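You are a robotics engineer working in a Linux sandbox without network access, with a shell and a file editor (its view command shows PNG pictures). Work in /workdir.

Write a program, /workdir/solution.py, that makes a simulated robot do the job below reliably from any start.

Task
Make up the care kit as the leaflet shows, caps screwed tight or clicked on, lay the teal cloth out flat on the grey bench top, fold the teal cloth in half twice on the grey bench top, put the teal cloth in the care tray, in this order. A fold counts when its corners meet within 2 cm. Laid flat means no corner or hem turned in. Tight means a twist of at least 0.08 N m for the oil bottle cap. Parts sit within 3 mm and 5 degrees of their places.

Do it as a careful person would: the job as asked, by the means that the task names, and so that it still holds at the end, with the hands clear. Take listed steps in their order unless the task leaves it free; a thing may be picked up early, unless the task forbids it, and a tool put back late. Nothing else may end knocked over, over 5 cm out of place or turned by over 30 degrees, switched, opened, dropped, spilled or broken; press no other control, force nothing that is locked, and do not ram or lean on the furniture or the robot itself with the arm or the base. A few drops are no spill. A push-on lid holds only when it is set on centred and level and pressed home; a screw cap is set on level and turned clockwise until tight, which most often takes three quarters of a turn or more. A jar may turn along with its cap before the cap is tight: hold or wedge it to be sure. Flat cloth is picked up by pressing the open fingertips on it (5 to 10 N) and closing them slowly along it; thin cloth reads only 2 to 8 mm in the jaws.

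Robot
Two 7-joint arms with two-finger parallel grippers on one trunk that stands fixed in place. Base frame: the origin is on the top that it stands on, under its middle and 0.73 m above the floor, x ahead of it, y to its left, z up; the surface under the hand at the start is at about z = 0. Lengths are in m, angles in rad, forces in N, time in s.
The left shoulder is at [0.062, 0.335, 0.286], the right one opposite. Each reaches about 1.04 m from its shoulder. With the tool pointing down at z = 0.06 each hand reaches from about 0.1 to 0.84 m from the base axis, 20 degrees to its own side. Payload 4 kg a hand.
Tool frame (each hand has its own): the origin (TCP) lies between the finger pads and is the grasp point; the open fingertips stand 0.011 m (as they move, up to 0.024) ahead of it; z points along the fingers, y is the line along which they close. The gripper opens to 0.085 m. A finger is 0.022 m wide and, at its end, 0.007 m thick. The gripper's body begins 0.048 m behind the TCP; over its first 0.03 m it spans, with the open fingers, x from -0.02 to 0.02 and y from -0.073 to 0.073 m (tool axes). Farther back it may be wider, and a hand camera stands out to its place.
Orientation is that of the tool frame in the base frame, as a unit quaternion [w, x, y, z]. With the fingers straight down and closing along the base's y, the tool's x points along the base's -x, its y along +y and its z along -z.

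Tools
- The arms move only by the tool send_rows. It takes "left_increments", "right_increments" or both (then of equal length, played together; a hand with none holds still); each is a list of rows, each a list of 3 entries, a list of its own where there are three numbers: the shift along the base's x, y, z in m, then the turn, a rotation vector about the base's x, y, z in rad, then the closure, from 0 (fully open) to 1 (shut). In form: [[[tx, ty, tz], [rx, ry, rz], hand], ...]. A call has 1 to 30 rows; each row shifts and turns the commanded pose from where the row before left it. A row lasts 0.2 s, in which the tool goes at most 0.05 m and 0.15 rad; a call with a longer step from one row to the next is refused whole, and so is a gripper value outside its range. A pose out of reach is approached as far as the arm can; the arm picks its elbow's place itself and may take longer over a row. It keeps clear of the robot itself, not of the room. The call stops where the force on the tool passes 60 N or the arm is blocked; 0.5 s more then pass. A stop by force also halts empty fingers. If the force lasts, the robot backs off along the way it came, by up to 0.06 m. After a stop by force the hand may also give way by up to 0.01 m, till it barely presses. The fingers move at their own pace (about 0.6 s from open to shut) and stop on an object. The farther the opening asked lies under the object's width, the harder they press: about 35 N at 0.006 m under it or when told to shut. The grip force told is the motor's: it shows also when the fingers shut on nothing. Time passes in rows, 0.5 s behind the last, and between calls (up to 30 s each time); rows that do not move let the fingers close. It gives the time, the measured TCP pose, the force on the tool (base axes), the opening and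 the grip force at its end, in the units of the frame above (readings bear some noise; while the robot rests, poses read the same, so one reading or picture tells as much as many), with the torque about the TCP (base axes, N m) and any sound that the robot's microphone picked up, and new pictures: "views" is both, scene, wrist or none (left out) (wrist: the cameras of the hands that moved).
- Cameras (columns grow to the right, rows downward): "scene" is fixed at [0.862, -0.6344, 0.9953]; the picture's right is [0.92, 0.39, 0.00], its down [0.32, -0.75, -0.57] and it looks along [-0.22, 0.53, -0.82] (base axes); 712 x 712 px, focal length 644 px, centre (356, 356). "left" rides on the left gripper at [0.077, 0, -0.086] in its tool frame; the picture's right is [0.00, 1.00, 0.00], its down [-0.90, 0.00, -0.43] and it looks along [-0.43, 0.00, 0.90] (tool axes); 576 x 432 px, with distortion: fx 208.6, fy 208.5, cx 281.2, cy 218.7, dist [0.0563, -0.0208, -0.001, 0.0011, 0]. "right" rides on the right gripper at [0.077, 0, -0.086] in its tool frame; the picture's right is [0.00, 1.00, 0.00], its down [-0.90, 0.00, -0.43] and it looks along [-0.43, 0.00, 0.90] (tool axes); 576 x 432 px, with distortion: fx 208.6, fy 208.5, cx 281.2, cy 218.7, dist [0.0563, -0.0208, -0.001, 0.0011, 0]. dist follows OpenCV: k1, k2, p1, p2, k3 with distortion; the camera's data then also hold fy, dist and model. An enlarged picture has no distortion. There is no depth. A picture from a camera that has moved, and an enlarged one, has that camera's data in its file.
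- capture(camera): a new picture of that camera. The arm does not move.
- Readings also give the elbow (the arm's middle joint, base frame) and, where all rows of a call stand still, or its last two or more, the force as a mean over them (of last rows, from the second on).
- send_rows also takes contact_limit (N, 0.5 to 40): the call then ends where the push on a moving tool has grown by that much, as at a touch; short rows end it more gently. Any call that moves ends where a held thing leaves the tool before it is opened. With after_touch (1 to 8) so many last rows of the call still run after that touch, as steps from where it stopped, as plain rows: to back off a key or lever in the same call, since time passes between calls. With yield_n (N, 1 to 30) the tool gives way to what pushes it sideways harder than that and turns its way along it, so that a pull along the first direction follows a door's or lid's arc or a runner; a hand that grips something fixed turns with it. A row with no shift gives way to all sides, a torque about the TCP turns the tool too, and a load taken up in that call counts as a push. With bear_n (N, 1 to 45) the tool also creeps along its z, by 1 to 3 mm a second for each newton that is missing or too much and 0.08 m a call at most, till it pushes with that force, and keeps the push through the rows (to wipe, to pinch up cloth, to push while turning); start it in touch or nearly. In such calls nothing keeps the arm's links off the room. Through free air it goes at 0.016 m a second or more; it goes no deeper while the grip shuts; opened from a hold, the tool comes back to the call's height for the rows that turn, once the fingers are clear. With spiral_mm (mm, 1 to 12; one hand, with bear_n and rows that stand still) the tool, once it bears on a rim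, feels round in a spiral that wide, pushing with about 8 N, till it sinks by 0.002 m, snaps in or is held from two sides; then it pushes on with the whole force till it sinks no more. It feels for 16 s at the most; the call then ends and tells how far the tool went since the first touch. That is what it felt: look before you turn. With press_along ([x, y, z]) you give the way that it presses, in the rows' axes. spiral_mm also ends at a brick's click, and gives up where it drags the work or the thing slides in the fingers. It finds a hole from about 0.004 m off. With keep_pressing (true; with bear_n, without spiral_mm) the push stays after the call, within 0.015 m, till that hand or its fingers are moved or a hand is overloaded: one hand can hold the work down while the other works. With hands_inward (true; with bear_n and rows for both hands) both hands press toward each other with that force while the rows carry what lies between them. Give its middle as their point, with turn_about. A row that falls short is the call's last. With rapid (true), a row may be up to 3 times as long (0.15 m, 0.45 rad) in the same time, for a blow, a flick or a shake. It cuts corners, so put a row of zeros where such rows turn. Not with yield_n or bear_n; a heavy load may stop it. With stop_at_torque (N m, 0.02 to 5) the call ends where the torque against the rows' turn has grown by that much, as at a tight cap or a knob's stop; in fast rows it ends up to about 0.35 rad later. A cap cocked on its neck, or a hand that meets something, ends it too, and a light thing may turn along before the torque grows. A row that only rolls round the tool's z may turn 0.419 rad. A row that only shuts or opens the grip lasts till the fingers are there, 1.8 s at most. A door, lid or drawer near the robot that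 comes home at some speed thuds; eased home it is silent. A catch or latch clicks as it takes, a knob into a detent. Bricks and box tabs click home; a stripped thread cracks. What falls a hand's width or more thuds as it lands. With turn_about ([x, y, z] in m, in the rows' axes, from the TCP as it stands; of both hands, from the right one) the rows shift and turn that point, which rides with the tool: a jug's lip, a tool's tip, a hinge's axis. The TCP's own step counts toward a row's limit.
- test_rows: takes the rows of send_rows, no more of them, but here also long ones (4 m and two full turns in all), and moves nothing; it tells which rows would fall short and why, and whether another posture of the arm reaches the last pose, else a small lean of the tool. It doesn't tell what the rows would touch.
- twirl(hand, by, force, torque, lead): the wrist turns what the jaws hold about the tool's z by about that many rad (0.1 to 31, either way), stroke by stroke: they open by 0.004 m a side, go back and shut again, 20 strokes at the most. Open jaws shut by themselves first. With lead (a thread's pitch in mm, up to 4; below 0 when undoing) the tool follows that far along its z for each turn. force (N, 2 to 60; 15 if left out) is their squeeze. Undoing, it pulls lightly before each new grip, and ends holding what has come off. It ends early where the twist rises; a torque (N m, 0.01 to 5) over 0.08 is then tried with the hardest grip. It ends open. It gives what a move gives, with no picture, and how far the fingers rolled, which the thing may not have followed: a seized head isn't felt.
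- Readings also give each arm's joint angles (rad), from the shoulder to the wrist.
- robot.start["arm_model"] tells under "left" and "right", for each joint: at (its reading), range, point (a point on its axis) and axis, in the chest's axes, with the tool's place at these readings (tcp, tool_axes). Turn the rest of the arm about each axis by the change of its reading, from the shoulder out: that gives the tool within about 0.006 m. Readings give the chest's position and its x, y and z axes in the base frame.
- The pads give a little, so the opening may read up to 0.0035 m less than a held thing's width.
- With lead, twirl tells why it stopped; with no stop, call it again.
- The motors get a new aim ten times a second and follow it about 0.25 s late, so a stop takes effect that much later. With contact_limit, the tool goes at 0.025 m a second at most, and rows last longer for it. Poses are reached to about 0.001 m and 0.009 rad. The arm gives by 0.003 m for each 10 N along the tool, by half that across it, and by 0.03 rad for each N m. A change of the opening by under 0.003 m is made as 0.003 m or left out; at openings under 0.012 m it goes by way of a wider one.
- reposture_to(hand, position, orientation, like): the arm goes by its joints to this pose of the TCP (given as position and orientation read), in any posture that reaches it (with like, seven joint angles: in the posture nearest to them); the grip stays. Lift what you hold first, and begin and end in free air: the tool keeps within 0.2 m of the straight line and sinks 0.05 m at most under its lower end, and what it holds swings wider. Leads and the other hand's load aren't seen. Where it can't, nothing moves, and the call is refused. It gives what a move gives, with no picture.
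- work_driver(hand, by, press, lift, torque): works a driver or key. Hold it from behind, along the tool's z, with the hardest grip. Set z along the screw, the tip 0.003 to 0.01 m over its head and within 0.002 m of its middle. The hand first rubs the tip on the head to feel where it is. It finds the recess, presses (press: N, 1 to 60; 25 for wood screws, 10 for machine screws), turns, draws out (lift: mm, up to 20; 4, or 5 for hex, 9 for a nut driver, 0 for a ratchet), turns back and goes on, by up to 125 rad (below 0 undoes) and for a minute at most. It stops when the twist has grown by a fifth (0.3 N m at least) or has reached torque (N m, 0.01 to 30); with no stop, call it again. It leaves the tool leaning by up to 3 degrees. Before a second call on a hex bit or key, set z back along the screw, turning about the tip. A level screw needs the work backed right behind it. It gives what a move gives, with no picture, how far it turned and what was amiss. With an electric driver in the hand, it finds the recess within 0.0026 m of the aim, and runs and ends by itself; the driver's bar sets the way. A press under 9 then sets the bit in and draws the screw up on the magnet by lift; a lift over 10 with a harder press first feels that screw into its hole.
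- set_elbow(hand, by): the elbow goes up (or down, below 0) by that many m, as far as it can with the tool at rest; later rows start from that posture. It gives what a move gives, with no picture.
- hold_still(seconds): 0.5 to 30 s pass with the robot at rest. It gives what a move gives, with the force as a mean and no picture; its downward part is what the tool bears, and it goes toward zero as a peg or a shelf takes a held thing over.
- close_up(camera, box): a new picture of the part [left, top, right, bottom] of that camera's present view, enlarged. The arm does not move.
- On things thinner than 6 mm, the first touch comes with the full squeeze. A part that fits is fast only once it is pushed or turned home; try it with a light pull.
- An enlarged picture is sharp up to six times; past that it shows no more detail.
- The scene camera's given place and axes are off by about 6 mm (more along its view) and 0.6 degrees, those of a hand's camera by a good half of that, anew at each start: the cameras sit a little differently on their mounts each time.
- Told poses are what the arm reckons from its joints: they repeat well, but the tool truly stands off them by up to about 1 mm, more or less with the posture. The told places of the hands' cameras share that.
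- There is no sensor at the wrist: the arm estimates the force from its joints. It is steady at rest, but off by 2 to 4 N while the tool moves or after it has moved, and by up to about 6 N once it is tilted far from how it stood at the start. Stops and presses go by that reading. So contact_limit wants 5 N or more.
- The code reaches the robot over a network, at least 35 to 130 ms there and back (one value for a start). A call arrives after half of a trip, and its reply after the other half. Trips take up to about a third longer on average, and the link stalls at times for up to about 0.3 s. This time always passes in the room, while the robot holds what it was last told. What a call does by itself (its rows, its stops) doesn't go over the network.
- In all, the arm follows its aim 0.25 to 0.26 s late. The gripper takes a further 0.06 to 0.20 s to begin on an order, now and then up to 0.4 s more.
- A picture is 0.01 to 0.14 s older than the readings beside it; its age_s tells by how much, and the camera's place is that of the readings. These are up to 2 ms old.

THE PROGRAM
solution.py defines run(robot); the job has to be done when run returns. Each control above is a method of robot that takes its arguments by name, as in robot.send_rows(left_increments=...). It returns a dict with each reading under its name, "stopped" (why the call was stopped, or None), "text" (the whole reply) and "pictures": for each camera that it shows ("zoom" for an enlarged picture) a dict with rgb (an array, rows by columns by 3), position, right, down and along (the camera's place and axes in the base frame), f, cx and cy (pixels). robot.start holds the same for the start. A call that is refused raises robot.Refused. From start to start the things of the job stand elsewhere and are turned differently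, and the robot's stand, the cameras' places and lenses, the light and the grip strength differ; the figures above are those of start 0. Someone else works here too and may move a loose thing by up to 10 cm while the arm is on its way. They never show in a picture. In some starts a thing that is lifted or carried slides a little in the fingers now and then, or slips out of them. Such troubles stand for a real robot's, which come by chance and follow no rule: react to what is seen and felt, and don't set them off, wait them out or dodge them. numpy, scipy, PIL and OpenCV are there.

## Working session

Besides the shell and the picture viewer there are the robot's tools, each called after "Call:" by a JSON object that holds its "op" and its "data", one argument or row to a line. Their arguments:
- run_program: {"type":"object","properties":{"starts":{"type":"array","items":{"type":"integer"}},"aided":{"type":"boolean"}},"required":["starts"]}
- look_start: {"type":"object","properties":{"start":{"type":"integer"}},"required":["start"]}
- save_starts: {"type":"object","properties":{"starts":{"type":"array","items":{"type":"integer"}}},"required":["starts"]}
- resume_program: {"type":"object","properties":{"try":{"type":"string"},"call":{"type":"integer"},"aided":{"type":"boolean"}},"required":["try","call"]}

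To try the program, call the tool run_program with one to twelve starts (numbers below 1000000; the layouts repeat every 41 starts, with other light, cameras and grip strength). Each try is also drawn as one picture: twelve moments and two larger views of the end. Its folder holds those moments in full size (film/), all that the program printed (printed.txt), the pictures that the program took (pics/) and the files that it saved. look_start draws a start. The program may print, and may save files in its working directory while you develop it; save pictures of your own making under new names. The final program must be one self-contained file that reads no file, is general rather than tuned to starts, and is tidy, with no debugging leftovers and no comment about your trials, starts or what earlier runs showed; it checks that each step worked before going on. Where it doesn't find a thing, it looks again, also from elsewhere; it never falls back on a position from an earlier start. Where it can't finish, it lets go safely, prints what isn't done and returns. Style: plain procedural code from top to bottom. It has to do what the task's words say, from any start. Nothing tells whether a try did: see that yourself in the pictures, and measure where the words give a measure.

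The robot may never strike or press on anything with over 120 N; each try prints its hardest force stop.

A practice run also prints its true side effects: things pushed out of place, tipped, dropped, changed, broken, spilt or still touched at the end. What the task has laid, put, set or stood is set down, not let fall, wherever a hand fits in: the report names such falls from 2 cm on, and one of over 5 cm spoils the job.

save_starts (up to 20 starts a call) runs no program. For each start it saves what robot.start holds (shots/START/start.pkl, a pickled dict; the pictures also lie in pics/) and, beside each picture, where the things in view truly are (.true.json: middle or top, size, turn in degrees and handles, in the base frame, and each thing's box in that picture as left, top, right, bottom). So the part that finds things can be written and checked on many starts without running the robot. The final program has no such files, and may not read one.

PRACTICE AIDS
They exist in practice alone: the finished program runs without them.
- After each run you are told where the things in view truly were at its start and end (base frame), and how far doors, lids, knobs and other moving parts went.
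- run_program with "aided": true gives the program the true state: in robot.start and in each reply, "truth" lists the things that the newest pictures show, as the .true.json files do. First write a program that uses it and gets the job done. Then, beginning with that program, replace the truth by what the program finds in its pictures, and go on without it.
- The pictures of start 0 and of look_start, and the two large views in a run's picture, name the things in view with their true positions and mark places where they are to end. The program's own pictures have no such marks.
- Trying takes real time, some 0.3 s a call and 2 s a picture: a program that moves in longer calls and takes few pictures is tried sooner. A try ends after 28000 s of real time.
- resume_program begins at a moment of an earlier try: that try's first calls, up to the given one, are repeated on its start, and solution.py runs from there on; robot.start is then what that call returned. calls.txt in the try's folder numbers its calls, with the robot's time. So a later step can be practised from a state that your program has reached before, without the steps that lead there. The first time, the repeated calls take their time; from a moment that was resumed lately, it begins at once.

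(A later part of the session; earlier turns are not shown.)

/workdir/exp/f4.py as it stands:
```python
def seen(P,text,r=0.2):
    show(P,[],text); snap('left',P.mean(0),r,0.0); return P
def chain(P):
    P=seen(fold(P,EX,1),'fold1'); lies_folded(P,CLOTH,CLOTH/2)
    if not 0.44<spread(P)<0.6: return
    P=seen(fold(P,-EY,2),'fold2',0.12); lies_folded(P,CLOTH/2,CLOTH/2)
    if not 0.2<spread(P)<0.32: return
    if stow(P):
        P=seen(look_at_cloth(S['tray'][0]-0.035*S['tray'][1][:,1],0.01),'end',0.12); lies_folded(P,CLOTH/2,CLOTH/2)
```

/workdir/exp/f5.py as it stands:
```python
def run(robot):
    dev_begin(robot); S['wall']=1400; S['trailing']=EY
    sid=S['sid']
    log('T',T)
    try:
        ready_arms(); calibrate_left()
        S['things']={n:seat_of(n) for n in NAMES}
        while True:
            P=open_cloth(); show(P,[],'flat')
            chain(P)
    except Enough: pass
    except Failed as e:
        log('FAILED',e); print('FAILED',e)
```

View /workdir/tmp/m.png

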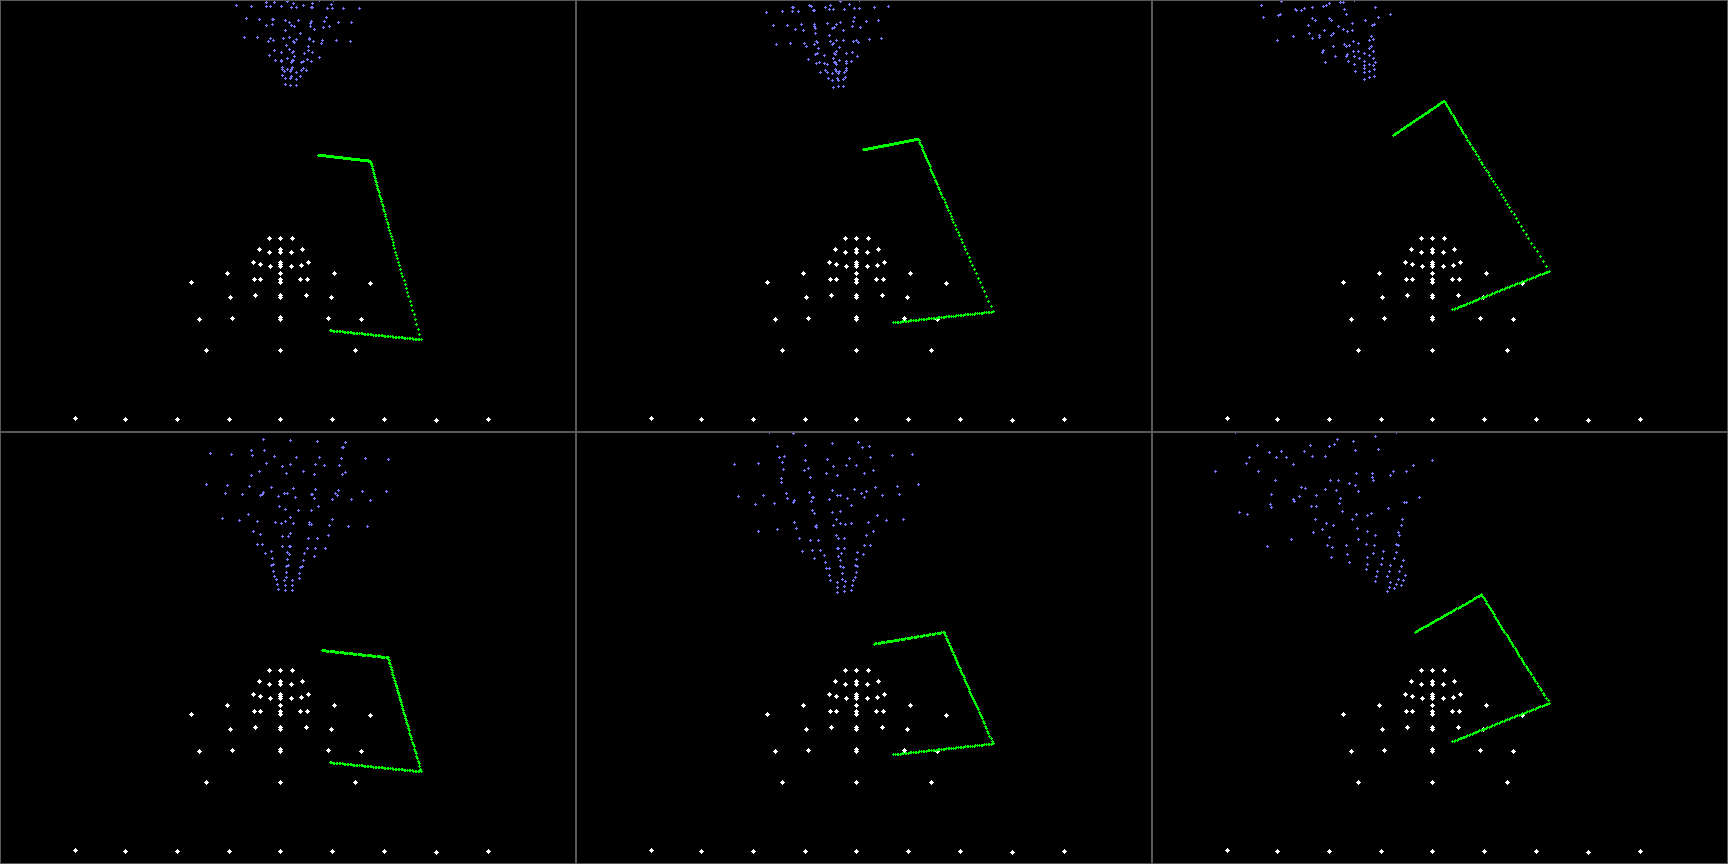

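```bash
cd /workdir && wc -l src/*.py exp/f4.py exp/f5.py && cat src/c_cloth.py
```

```text
   304 src/a_core.py
   121 src/b_sight.py
   305 src/b_things.py
   466 src/bb_kit.py
   491 src/c_cloth.py
   252 src/d_fold.py
    85 src/z_dev.py
     9 exp/f4.py
    13 exp/f5.py
  2046 total


# ---------------------------------------------------------------- seeing the cloth

CLOTH = 0.293
EDGE = 0.739


def free_middle():
    """The middle of the bench between the leaflet, the front edge and the tray."""
    c, R = S["tray"]
    return vec(0.548, min(-0.03, (c + np.vstack(TRAY_PIECES) @ R.T)[:, 1].min() - 0.19), 0)


def outline(v, centre, z):
    """The cloth's outline, counterclockwise with a point every millimetre."""
    mask, _ = plan_view(v, centre, 0.45, z, image=tinted(v, "cloth"))
    mask = cv2.morphologyEx((mask > 0.5).astype(np.uint8), cv2.MORPH_CLOSE, np.ones((5, 5), np.uint8))
    contours, _ = cv2.findContours(mask, cv2.RETR_EXTERNAL, cv2.CHAIN_APPROX_NONE)
    if not contours or max(map(cv2.contourArea, contours)) < 3000:
        return None
    P = (max(contours, key=cv2.contourArea)[:, 0, ::-1] + 0.5) * 0.001 - 0.45 + centre[:2]
    P = ndimage.gaussian_filter1d(P if spread(P) > 0 else P[::-1], 1.2, axis=0, mode="wrap")
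    way = np.r_[0, np.cumsum(np.linalg.norm(np.roll(P, -1, 0) - P, axis=1))]
    steps = np.arange(0, way[-1], 0.001)
    S["dbg"] = v
    return np.column_stack([np.interp(steps, way[:-1], P[:, 0]), np.interp(steps, way[:-1], P[:, 1]), 0 * steps])


def spread(P):
    """The share of the open cloth's area that an outline encloses."""
    return float(np.sum(P[:, 0] * np.roll(P[:, 1], -1) - P[:, 1] * np.roll(P[:, 0], -1))) / 2 / CLOTH ** 2


def part_hands():
    """Takes each hand to its own side, one at a time; by the joints where the straight way is barred."""
    for h in ("right", "left", "right"):
        if not done(go(h, vec(0.45, 0.45 * SIDE_OF[h], 0.33), down(-np.pi))):
            by_joints(h)


def look_at_cloth(centre=None, z=0.003):
    """The outline from above; looks again from elsewhere while the cloth is not wholly in view."""
    centre = free_middle() if centre is None else centre
    for shift in (0.25, -0.15, 0.4, 0):
        R = down(-np.pi, -0.08)
        p = hand_for_eye("left", vec(min(centre[0] + 0.02, 0.585), centre[1], 0.43), R)
        legs = ({h: (at(S[h]["p"], max(S[h]["p"][2], 0.2)), None, OPEN) for h in HANDS},
                {"left": (p, leaned("left", p, R, span=0.7)), "right": (vec(0.42, -0.45, 0.28), down(-np.pi))})
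        if not done(move(*legs)):
            part_hands()
            move(legs[1])
        v = snap("left", centre, 0.29, 0.0)
        P = outline(v, centre, z)
        if P is not None and in_picture(v, project(v, P), 6).all():
            return P
        centre = free_middle() + shift * EY if P is None else P.mean(0)
    raise Failed("the cloth was not found")


def turning(P, reach):
    before, after = P - np.roll(P, reach, 0), np.roll(P, -reach, 0) - P
    return np.arctan2(np.cross(before, after)[:, 2], (before * after).sum(1))


def vertices(P):
    turn = turning(P, 10) + turning(P, 22)
    return np.flatnonzero((turn == ndimage.maximum_filter1d(turn, 31, mode="wrap")) & (turn > 1.1))


def inward(P, i):
    return unit(unit(P[i - 40] - P[i]) + unit(P[(i + 40) % len(P)] - P[i]))


def four_sides(P):
    """Fits four straight sides to an outline. Gives their corners, counterclockwise, and how far it strays from them."""
    u = heading(np.radians(cv2.minAreaRect((P[:, :2] * 1000).astype(np.float32))[2]))
    w = np.cross(EZ, u)
    ends = [int(np.argmax(P @ d)) for d in (u + w, w - u, -u - w, u - w)]
    normals, offsets = [], []
    for i, j in zip(ends, ends[1:] + ends[:1]):
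        side = P[(i + np.arange((j - i) % len(P) + 2)) % len(P), :2]
        dx, dy, x, y = cv2.fitLine((1000 * side).astype(np.float32), cv2.DIST_L1, 0, 0.01, 0.01)[:, 0]
        normal = vec(dy, -dx) * np.sign(vec(dx, dy) @ (side[-1] - side[0]))
        normals.append(normal)
        offsets.append(normal @ vec(x, y) / 1000)
    normals, offsets = np.array(normals), np.array(offsets)
    K = np.array([at(np.linalg.lstsq(normals[[k - 1, k]], offsets[[k - 1, k]], rcond=None)[0], 0) for k in range(4)])
    return K, float(abs((P[:, :2] @ normals.T - offsets).max(1)).max())


def sides_of(K):
    return np.linalg.norm(np.roll(K, -1, 0) - K, axis=1)


def lies_flat(P, slack):
    """Whether the outline has the open cloth's sides and corners, but for so much."""
    K, stray = four_sides(P)
    cut = np.linalg.norm(P[:, None] - K, axis=2).min(0)
    trace("FLAT", slack, spread(P), sides_of(K), cut, stray)
    return sides_of(K).min() > CLOTH - 0.004 - slack and cut.max() < 0.75 * slack and stray < 0.005 + 0.5 * slack


def lies_folded(P, length, width):
    """Whether the outline is a clean oblong of this size: a layer that lies askew would stick out of it."""
    K, stray = four_sides(P)
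    over = np.sort(sides_of(K)) - (width, width, length, length)
    trace("FOLDED", spread(P), over, stray, np.linalg.norm(P[:, None] - K, axis=2).min(0))
    return -0.014 < over.min() and over.max() < 0.013 and stray < 0.009


def hems(P, trailing):
    """Scored pairs of the outline's vertices, the likeliest ends of a hem first: sharp, square, a hem apart and trailing."""
    found, corners = [], vertices(P)
    sharp, skew = np.minimum(turning(P, 8), 1.4), abs(turning(P, 20) - 1.5)
    behind = ((P @ trailing).max() - P @ trailing) / np.ptp(P @ trailing)
    for i, j in itertools.permutations(corners, 2):
        run = (i + np.arange((j - i) % len(P) + 1)) % len(P)
        if 0.13 < norm(P[j] - P[i]) < CLOTH + 0.015 and len(run) < 420:
            bulge = np.ptp(P[run] @ np.cross(EZ, unit(P[j] - P[i])))
            passed = sum(max(0, sharp[k] - 0.8) for k in corners if k in run[1:-1])
            score = 1.9 * sharp[[i, j]].min() - 0.8 * skew[[i, j]].sum() - 1.4 * behind[[i, j]].min() - 17 * bulge
            found.append((score - 0.01 * abs(len(run) - 1000 * CLOTH) - 0.4 * passed, i, j))
    return [hem for hem in sorted(found, reverse=True) if hem[0] > -1.5]


def well_on(P, p, step, closing, bite):
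    """Steps on from p till both fingertips stand on the cloth; gives that place and the line to close along."""
    contour = (1000 * P[:, :2]).astype(np.float32)

    def depth(q):
        fingers = [1000 * (q + side * closing * (bite / 2 + 0.0035))[:2] for side in (-1, 1)]
        return min(7, *(cv2.pointPolygonTest(contour, tuple(finger), True) for finger in fingers))
    return max((p + t * step for t in np.arange(0, 0.055, 0.001)), key=depth), closing


# ---------------------------------------------------------------- handling the cloth

def tips(h):
    return S[h]["p"] + reach_of_tips(S[h]["gap"]) * S[h]["R"][:, 2]


def holds(h):
    return 0.0006 < S[h]["gap"] < 0.02


def yaw_range(h, p):
    """The yaws that the last wrist joint allows at p, with some room."""
    middle = bearing(p - shoulder(h)) - np.pi * SIDE_OF[h]
    return middle - 2.72, middle + 2.72


def tips_at(h, p, yaw, gap=0.0, lean=0 * EZ, level=True):
    """The pose with the fingertips at p, leaned as asked and as the reach needs; level keeps the fingers at one height."""
    R = rot(lean) @ down(np.clip(yaw, *yaw_range(h, p)))
    R = leaned(h, p + 0.02 * EZ, R, R[:, 1] if level else None, 0.675)
    return p + EZ * 0.011 * abs(R[2, 0]) - reach_of_tips(gap) * R[:, 2], R, gap


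def easy_yaw(h, p, closing, turn=0.0, later=None, outward=0 * EZ):
    """Of the two yaws that close the fingers along a line, the one that suits the wrist now and after a turn."""
    def cost(yaw):
        over = [abs(a - np.clip(a, *yaw_range(h, q))) for a, q in ((yaw, p), (yaw + turn, p if later is None else later))]
        return 2 * over[0] + over[1] + heading(yaw) @ outward
    return min(bearing(closing) + np.pi * np.arange(-3.5, 4), key=cost)


def making_way(h, out, yaw, splay=0.0):
    """A lean round the closing line that splays a hand from its fellow, and takes the nearer one out of the other arm's way."""
    across = heading(yaw + np.pi / 2)
    return across * ((np.cross(EZ, out) * splay - 0.3 * SIDE_OF[h] * EX * min(out[0], 0) ** 2) @ across)


def fits(poses):
    """Whether hands in these poses are over the bench, in reach and clear of the things and of each other."""
    points = [p + 0.005 * EZ + hand_points(gap) @ R.T for p, R, gap in poses.values()]
    if len(points) == 2 and np.linalg.norm(points[0][:, None] - points[1], axis=2).min() < 0.02:
        return False
    if max(hand[:12, 0].max() for hand in points) > EDGE:
        return False
    return room(np.vstack(points), ["bench"]) > 0.006 and all(arm_span(h, p, R) < 0.695 for h, (p, R, _) in poses.items())


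def arms_apart(poses):
    """How far, seen from above, either wrist keeps from the other arm."""
    wrists = {h: p - 0.31 * R[:, 2] for h, (p, R, _) in poses.items()}
    return min(np.linalg.norm((np.linspace(shoulder(h), wrists[h], 40) - wrists[other])[:, :2], axis=1).min()
               for h, other in (HANDS, HANDS[::-1]))


def lean_of(poses):
    return max(np.arccos(-R[2, 2]) for _, R, _ in poses.values())


def handy(poses):
    """Whether both hands can work the cloth in these poses: about upright, and with their arms apart."""
    return lean_of(poses) < 0.45 and arms_apart(poses) > 0.095 and fits(poses)


def way_onto(poses):
    """Legs that turn the hands while they are high and well apart, and then set them down."""
    return [{h: (p + vec(0, 0.08 * SIDE_OF[h], 0.17), R, gap) for h, (p, R, gap) in poses.items()},
            {h: (p + 0.07 * EZ, R, gap) for h, (p, R, gap) in poses.items()}, poses]


def raise_elbow():
    """Keeps the left upper arm above the leaflet."""
    note(S["robot"].set_elbow(hand="left", by=0.15))


def lift_off(hands):
    move({h: (S[h]["p"] + 0.08 * EZ,) for h in hands}, {h: (S[h]["p"] + vec(0, 0.05 * SIDE_OF[h], 0.19),) for h in hands})


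def unpinch(slides, gap):
    """Opens the fingers while they press and slide, so that they smooth the pleats out, and lifts off."""
    move({**{h: () for h in slides}, "rows": 2},
         {**{h: (S[h]["p"] + slide, None, gap) for h, slide in slides.items()}, "rows": round(gap / 0.008), "ease": True},
         {"rows": 1}, bear_n=5)
    lift_off(slides)


def pinch(poses, slides, force=7):
    """Presses the open fingers on the cloth, shuts them slowly as the hands slide, and lets go unless each then holds."""
    if not done(move(*way_onto(poses))):
        return False
    bite = max(gap for _, _, gap in poses.values())
    steps = [{h: (p + slides[h] * (1 - gap / bite), None, gap) for h, (p, _, _) in poses.items()}
             for gap in (*np.linspace(bite, 0.015, round(bite / 0.006 - 1.5)), 0)]
    move({"rows": 3}, *steps, {"rows": 2}, bear_n=force)
    pressed = {h: (S[h]["p"] + 0.002 * EZ,) for h in poses}
    move({h: (S[h]["p"] + 0.014 * EZ,) for h in poses}, {"rows": 1})
    trace("GAPS", [S[h]["gap"] for h in poses], [S[h]["force"] for h in poses], bite, force)
    if all(map(holds, poses)):
        return True
    move(pressed)
    unpinch({h: -slide for h, slide in slides.items()}, bite)
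    return False


def laying(way, end, length, run_up=0.056):
    """A way to lay so much hanging cloth down, and the pinches' path for it as points and speeds."""
    steps = ((length + run_up, length + 0.026, 0.12), (length - 0.03 + run_up / 2, length - 0.029, 0.24),
             (0.045 + run_up / 7, 0.042, 0.18), (0.013, 0.012, 0.14) if length < 0.2 else (-0.002, 0.026, 0.14), (0, 0, 0.05))
    return way, [(end - back * way + z * EZ, speed) for back, z, speed in steps]


def scraping(y):
    """As laying, but the trailing hem is drawn over the bench's front edge, which turns its curled corners out."""
    steps = ((-0.089, 0.29, 0.15), (0.026, 0.29, 0.12), (0.026, 0.205, 0.12), (-0.119, 0.186, 0.2), (-0.184, 0.123, 0.2),
             (-0.219, 0.045, 0.2), (-0.326, 0.03, 0.14), (-0.324, 0.004, 0.05))
    return -EX, [(vec(EDGE + x, y, z), speed) for x, z, speed in steps]


def grip_pose(stroke, h, p, turn=0.0, gap=0.0, level=True):
    yaw = stroke["yaws"][h] + turn
    lean = making_way(h, SIDE_OF[h] * heading(stroke["line"] + turn), yaw, stroke["splay"])
    return tips_at(h, p, yaw, gap, lean + stroke["tilt"] * np.cross(EZ, rot(EZ * turn) @ stroke["closings"][h]), level)


def abreast(stroke, middle, share=1.0, speed=0.18):
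    """A leg that brings the two pinches either side of middle, with a share of the stroke's turn made."""
    turn, level = share * stroke["turn"], share == 0 or middle[2] < 0.04 and stroke["presses"]
    half = heading(stroke["line"] + turn) * stroke["span"] / 2
    return {"speed": speed, **{h: grip_pose(stroke, h, middle + side * half, turn, 0.0, level) for h, side in SIDE_OF.items()}}


def plan_stroke(holds_on, goals, bite, z=0.003, sided=False, presses=False, tilt=0.0):
    """Plans to pinch the cloth with both hands and lay it down elsewhere, the pinched edge leading.

    holds_on: choices of two grips, each a point and the line to close along, and of the side that is to lead.
    goals: choices of the way to lay it, with the path. sided: the inner fingers stay put as the outer ones close.
    presses: the fingers are to press as they open again. tilt: the outer fingers stand lower, beside the cloth.
    """
    strokes = []
    for (grips, outer), order, (way, path) in itertools.product(holds_on, (1, -1), goals):
        ends, closings = zip(*grips[::order])
        line, span = np.pi / 2 + wrap(bearing(ends[0] - ends[1]) - np.pi / 2), norm(ends[0] - ends[1])
        outer = heading(line + np.pi / 2) * np.sign(outer @ heading(line + np.pi / 2))
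        turn = wrap(bearing(way) - bearing(outer))
        if max(abs(line - np.pi / 2), abs(line + turn - np.pi / 2)) > 2.05:
            continue
        stroke = dict(line=line, turn=turn, way=way, path=path, bite=bite, presses=presses, tilt=tilt,
                      splay=0.09 * (span < 0.17), closings={}, yaws={}, poses={})
        for h, p, closing in zip(HANDS, ends, closings):
            out = SIDE_OF[h] * heading(line)
            later = path[-1][0] + rot(EZ * turn) @ out * span / 2
            stroke["closings"][h] = -closing if closing @ out < -0.3 else closing
            stroke["yaws"][h] = easy_yaw(h, p, closing, turn, later, out * (4 if stroke["splay"] else 0.1))
            stroke["poses"][h] = grip_pose(stroke, h, p + z * EZ, gap=bite)
        gathered = sum(abs(closing @ heading(line)) for closing in closings) * bite / 2
        share = sided * min(1, max(span - 0.156, 0.002) / (gathered + 1e-6))
        stroke["slides"] = {h: -share * closing * bite / 2 for h, closing in stroke["closings"].items()}
        stroke.update(start=(sum(ends) + sum(stroke["slides"].values())) / 2, gathered=gathered,
                      span=max(span - gathered, min(span, 0.157)) - 0.004)
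        if handy(stroke["poses"]):
            lean, apart = lean_of(stroke["poses"]), arms_apart(stroke["poses"])
            strokes.append((abs(turn) + 3 * lean + 0.5 * abs(line + turn - np.pi / 2) + 20 * max(0, 0.15 - apart), stroke))
    for cost, stroke in sorted(strokes, key=lambda s: s[0]):
        marks = [abreast(stroke, at(p, max(p[2], 0.055))) for p, _ in (stroke["path"][1], stroke["path"][-1])]
        if reachable(*way_onto(stroke["poses"]), abreast(stroke, at(stroke["start"], 0.15), 0), *marks):
            trace("STROKE", cost, np.degrees([stroke["line"], stroke["turn"], *stroke["yaws"].values()]).round(), stroke["span"], stroke["way"], len(stroke["path"]))
            return stroke
    if strokes:
        trace("NOSTROKE", len(strokes))
    return None


def pull_taut(stroke, limit):
    """Draws the hands slowly apart, up to a span or till the cloth is taut, and leaves it just so."""
    for _ in range(4):
        span = norm(tips("left") - tips("right"))
        if span > limit - 0.004 or not all(map(holds, HANDS)):
            break
        before = S["right"]["force"][1] - S["left"]["force"][1]
        rows = int((limit - span) / 0.004) + 1
        move({**{h: (S[h]["p"] + side * EY * (limit - span) / 2,) for h, side in SIDE_OF.items()}, "rows": rows}, contact_limit=3.5)
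        if S["right"]["force"][1] - S["left"]["force"][1] > max(before + 2, 3):
            span = norm(tips("left") - tips("right")) - 0.008
            break
    trace("SPAN", stroke["span"], limit, span, S["left"]["force"], S["right"]["force"])
    stroke["span"] = span


def put_down(stroke, back):
    """Ends a stroke that went wrong, where it began or where it was to end, with both hands empty."""
    trace("PUTDOWN", back)
    raise_elbow()
    middle = (tips("left") + tips("right")) / 2
    if back or middle[2] < 0.17 and norm((middle - stroke["start"])[:2]) < 0.015:
        legs = [abreast(stroke, at(stroke["start"], z), 0) for z in (max(middle[2], 0.15 * back), 0.012)]
    else:
        legs = [abreast(stroke, stroke["path"][-1][0] + 0.012 * EZ)]
    any(done(move(*legs)) for _ in range(3))
    move({h: (None, None, stroke["bite"]) for h in HANDS})
    lift_off(HANDS)


def lift_and_lay(stroke, limit=0.0, over=0.0):
    """Lifts what is pinched, widens it up to a limit and lays it along the stroke's path; tells whether that went through."""
    start, (first, speed), (end, _) = stroke["start"], stroke["path"][0], stroke["path"][-1]
    midway = at(end + 0.55 * (first - end), first[2] + over)
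    legs = [abreast(stroke, at(start, z), 0, 0.15) for z in (0.03, min(midway[2], 0.15))]
    legs += [abreast(stroke, at(start + t * (midway - start), midway[2]), t) for t in (0.33, 0.67, 1)]
    if done(move(*legs)) and all(map(holds, HANDS)):
        if limit > stroke["span"]:
            pull_taut(stroke, limit)
        if done(move(abreast(stroke, first, 1, speed), {"rows": 3})) and all(map(holds, HANDS)):
            trace("stage", "hang", at(first, first[2] / 2), first[2] / 2 + 0.1)
            if done(move(*[abreast(stroke, p, 1, speed) for p, speed in stroke["path"][1:]])):
                S["trailing"] = -stroke["way"]
                trace("stage", "laid", end - 0.08 * stroke["way"], 0.2)
                return True
    put_down(stroke, over > 0)
    return False


# ---------------------------------------------------------------- opening, folding and stowing the cloth

def smooth_out(P):
    """Presses on two corners at a time and draws them apart, as long as a side or a diagonal is short."""
    tried = []
    for _ in range(6):
        K = four_sides(P)[0]
        C = P[np.linalg.norm(P[:, None] - K, axis=2).argmin(0)]
        if not lies_flat(P, 0.036) or np.linalg.norm(C - K, axis=1).max() > 0.012:
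            break
        pulls = [(CLOTH - norm(C[k] - C[k - 1]), k, k - 1) for k in range(4)]
        pulls += [((norm(K[k + 1] - K[k - 1]) - norm(K[k] - K[k + 2])) / 2, k, k + 2) for k in (0, 1)]
        for short, i, j in sorted(pulls, reverse=True):
            mark = np.r_[K[i] + K[j], abs(K[i] - K[j]), 0.3 * np.sign(np.prod((K[i] - K[j])[:2])) * (j - i == 2)]
            if short < 0.006:
                return P
            if sum(norm(mark - other) < 0.1 for other in tried) > (short > 0.012):
                continue
            tried.append(mark)
            poses, outs = smoothing_poses(*(C[k] + 0.02 * unit(K.mean(0) - K[k]) for k in (i, j)))
            trace("SMOOTH", short, i, j, bool(poses))
            if poses and done(move(*way_onto(poses))):
                pull = min(short, 0.03) / 2 + 0.004 * (j - i != 2)
                move({"rows": 2}, {**{h: (S[h]["p"] + out * pull,) for h, out in outs.items()}, "speed": 0.025}, bear_n=5)
                lift_off(HANDS)
                P = look_at_cloth()
                show(P, [], "smoothed")
                break
        else:
            break
    return P


def smoothing_poses(a, b):
    """Shut fingers on two points, and for each hand the way out from the other."""
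    for ends in sorted(((a, b), (b, a)), key=lambda ends: (ends[1] - ends[0]) @ vec(-0.3 * np.sign(a[1] + b[1]), 1, 0)):
        outs = {h: side * unit(ends[0] - ends[1]) for h, side in SIDE_OF.items()}
        yaws = {h: easy_yaw(h, p, outs[h]) for h, p in zip(HANDS, ends)}
        poses = {h: tips_at(h, p + 0.003 * EZ, yaws[h], 0.0, making_way(h, outs[h], yaws[h])) for h, p in zip(HANDS, ends)}
        if outs["left"][1] > -0.45 and handy(poses) and reachable(*way_onto(poses)):
            return poses, outs
    return None, None


def by_one_hand(P, attempt):
    """Hangs the cloth from one of the points that stick out farthest, and draws it out on the free bench."""
    points = sorted(vertices(P), key=lambda k: -norm(P[k] - P.mean(0)) + 0.3 * P[k, 1] + 0.03 * np.sin(attempt * k))
    for k, h in itertools.product([*points, *range(0, len(P), 50)], HANDS[::-1]):
        p, closing = well_on(P, P[k], inward(P, k), inward(P, k), 0.052)
        poses = {h: tips_at(h, at(p, 0.003 + 0.008 * in_compartment(p)), easy_yaw(h, p, closing), 0.052)}
        if fits(poses):
            break
    else:
        raise Failed("there is no way to take the cloth")
    show(P, [p], "one")
    if h == "right":
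        go("left", vec(0.4, 0.55, 0.33))
    if pinch(poses, {h: 0 * EZ}):
        middle, yaw = free_middle() - 0.02 * EX, yaw_of(S[h]["R"])
        yaw = easy_yaw(h, p, S[h]["R"][:, 1], outward=-9 * heading(yaw))
        first, last = (0.17, -0.24) if h == "right" else (-0.2, 0.12)
        move({h: (at(S[h]["p"], 0.25),), "speed": 0.18},
             {h: tips_at(h, middle + vec(0, first, 0.38), yaw, level=False), "speed": 0.18},
             {h: tips_at(h, middle + vec(0, last, 0.015), yaw, level=False), "speed": 0.18})
        go(h, gap=0.04)
        lift_off([h])
        S["trailing"] = -SIDE_OF[h] * EY


def by_the_ends(P, bite):
    """Grips on the far ends of a heap. One keeps well beside the corner there, so that the two flaps hang unequal."""
    few = np.arange(0, len(P), 4)
    far = np.linalg.norm(P[few, None] - P[few], axis=2)
    i, j = sorted(few[list(np.unravel_index(np.argmax(far), far.shape))], key=lambda k: P[k] @ S["trailing"])
    tip = np.argmax(turning(P, 8) * (np.linalg.norm(P - P[j], axis=1) < 0.08))
    beside = np.argmax(np.linalg.norm(P - P[i], axis=1) * (np.linalg.norm(P - P[tip], axis=1) > 0.07))
    head = well_on(P, P[i], inward(P, i), -inward(P, i), bite)
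    goals = [laying(way, free_middle() + 0.098 * way + vec(0, -0.04, 0.004), 0.262, 0.046) for way in (EX, -EX)]
    for k in (beside, j) if turning(P, 8)[tip] > 0.95 else (j,):
        along = unit(P[(k + 20) % len(P)] - P[k - 20])
        into = np.cross(EZ, along)
        for closing in (along, -into) if turning(P, 20)[k] < 0.8 else (-into, along):
            grips = [head, well_on(P, P[k] + 0.015 * into, into, closing, bite)]
            yield [(grips, side * np.cross(P[k] - P[i], EZ)) for side in (1, -1)], goals


def by_a_hem(P, bite, skip):
    """Grips on the ends of the likeliest hems, best closing along the hem and laid over the bench's edge."""
    middle, found, options = free_middle(), hems(P, S["trailing"])[:4], []
    goals = (scraping(middle[1]), 0), (laying(EX, middle + vec(0.133, 0, 0.004), 0.262), 0.4 if spread(P) > 0.7 else 0.1)
    for rank, (score, i, j) in enumerate(found):
        u = unit(P[j] - P[i])
        w = np.cross(EZ, u)
        ends = [((well_on(P, P[k] + 0.015 * w, d, -d, bite), 0), (well_on(P, P[k] + 0.015 * d, w, -w, bite), 0.25))
                for k, d in ((i, u), (j, -u))]
        for choice in itertools.product(*ends, goals):
            (a, b, goal), costs = zip(*choice)
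            options.append((sum(costs) - score + 9 * (rank < skip % len(found)), [([a, b], -w)], [goal]))
    return [option[1:] for option in sorted(options, key=lambda option: option[0])]


def open_cloth():
    """Lifts and lays the cloth by its likeliest hem till it lies flat; gives its outline then."""
    heaped, best, stale, misses = True, 0.0, 0, 0
    for attempt in range(40):
        P = look_at_cloth()
        if lies_flat(P, 0.036):
            show(P, [], "near")
            P = smooth_out(P)
            if lies_flat(P, 0.008 + 0.001 * min(stale, 3) + 0.0005 * max(0, attempt - 24)):
                return P
        area = spread(P)
        if not misses:
            best, stale = (area, 0) if area > best + 0.06 else (best, stale + 1)
        heaped = heaped and area < 0.45 or area < 0.25
        bite = 0.052 if heaped else 0.04 + 0.006 * min(misses, 2)
        choices = by_the_ends(P, bite) if heaped else by_a_hem(P, bite, misses // 2)
        strokes = (plan_stroke(*choice, bite, sided=True, presses=True) for choice in choices)
        stuck = stale > (1 + 2 * (best > 0.7) if area < 0.68 else 5) or misses > 3
        stroke = None if stuck else next(filter(None, strokes), None)
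        if not stroke:
            by_one_hand(P, attempt)
            heaped, best, stale, misses = True, 0.0, 0, 0
            continue
        show(P, [p for p, _, _ in stroke["poses"].values()], "ends" if heaped else "hem" if stroke["way"][0] > 0 else "scr")
        if not pinch(stroke["poses"], stroke["slides"]):
            misses += 1
            continue
        limit = CLOTH - 0.03 - 1.75 * stroke["gathered"] if area > 0.7 else 0.3
        stroke["span"] = max(min(0.155, stroke["span"]), min(stroke["span"], limit))
        if lift_and_lay(stroke, limit):
            unpinch({h: rot(EZ * stroke["turn"]) @ d * (bite / 2 + 0.006) for h, d in stroke["closings"].items()}, bite)
        heaped, misses = False, 0
    raise Failed("the cloth would not lie flat")
```

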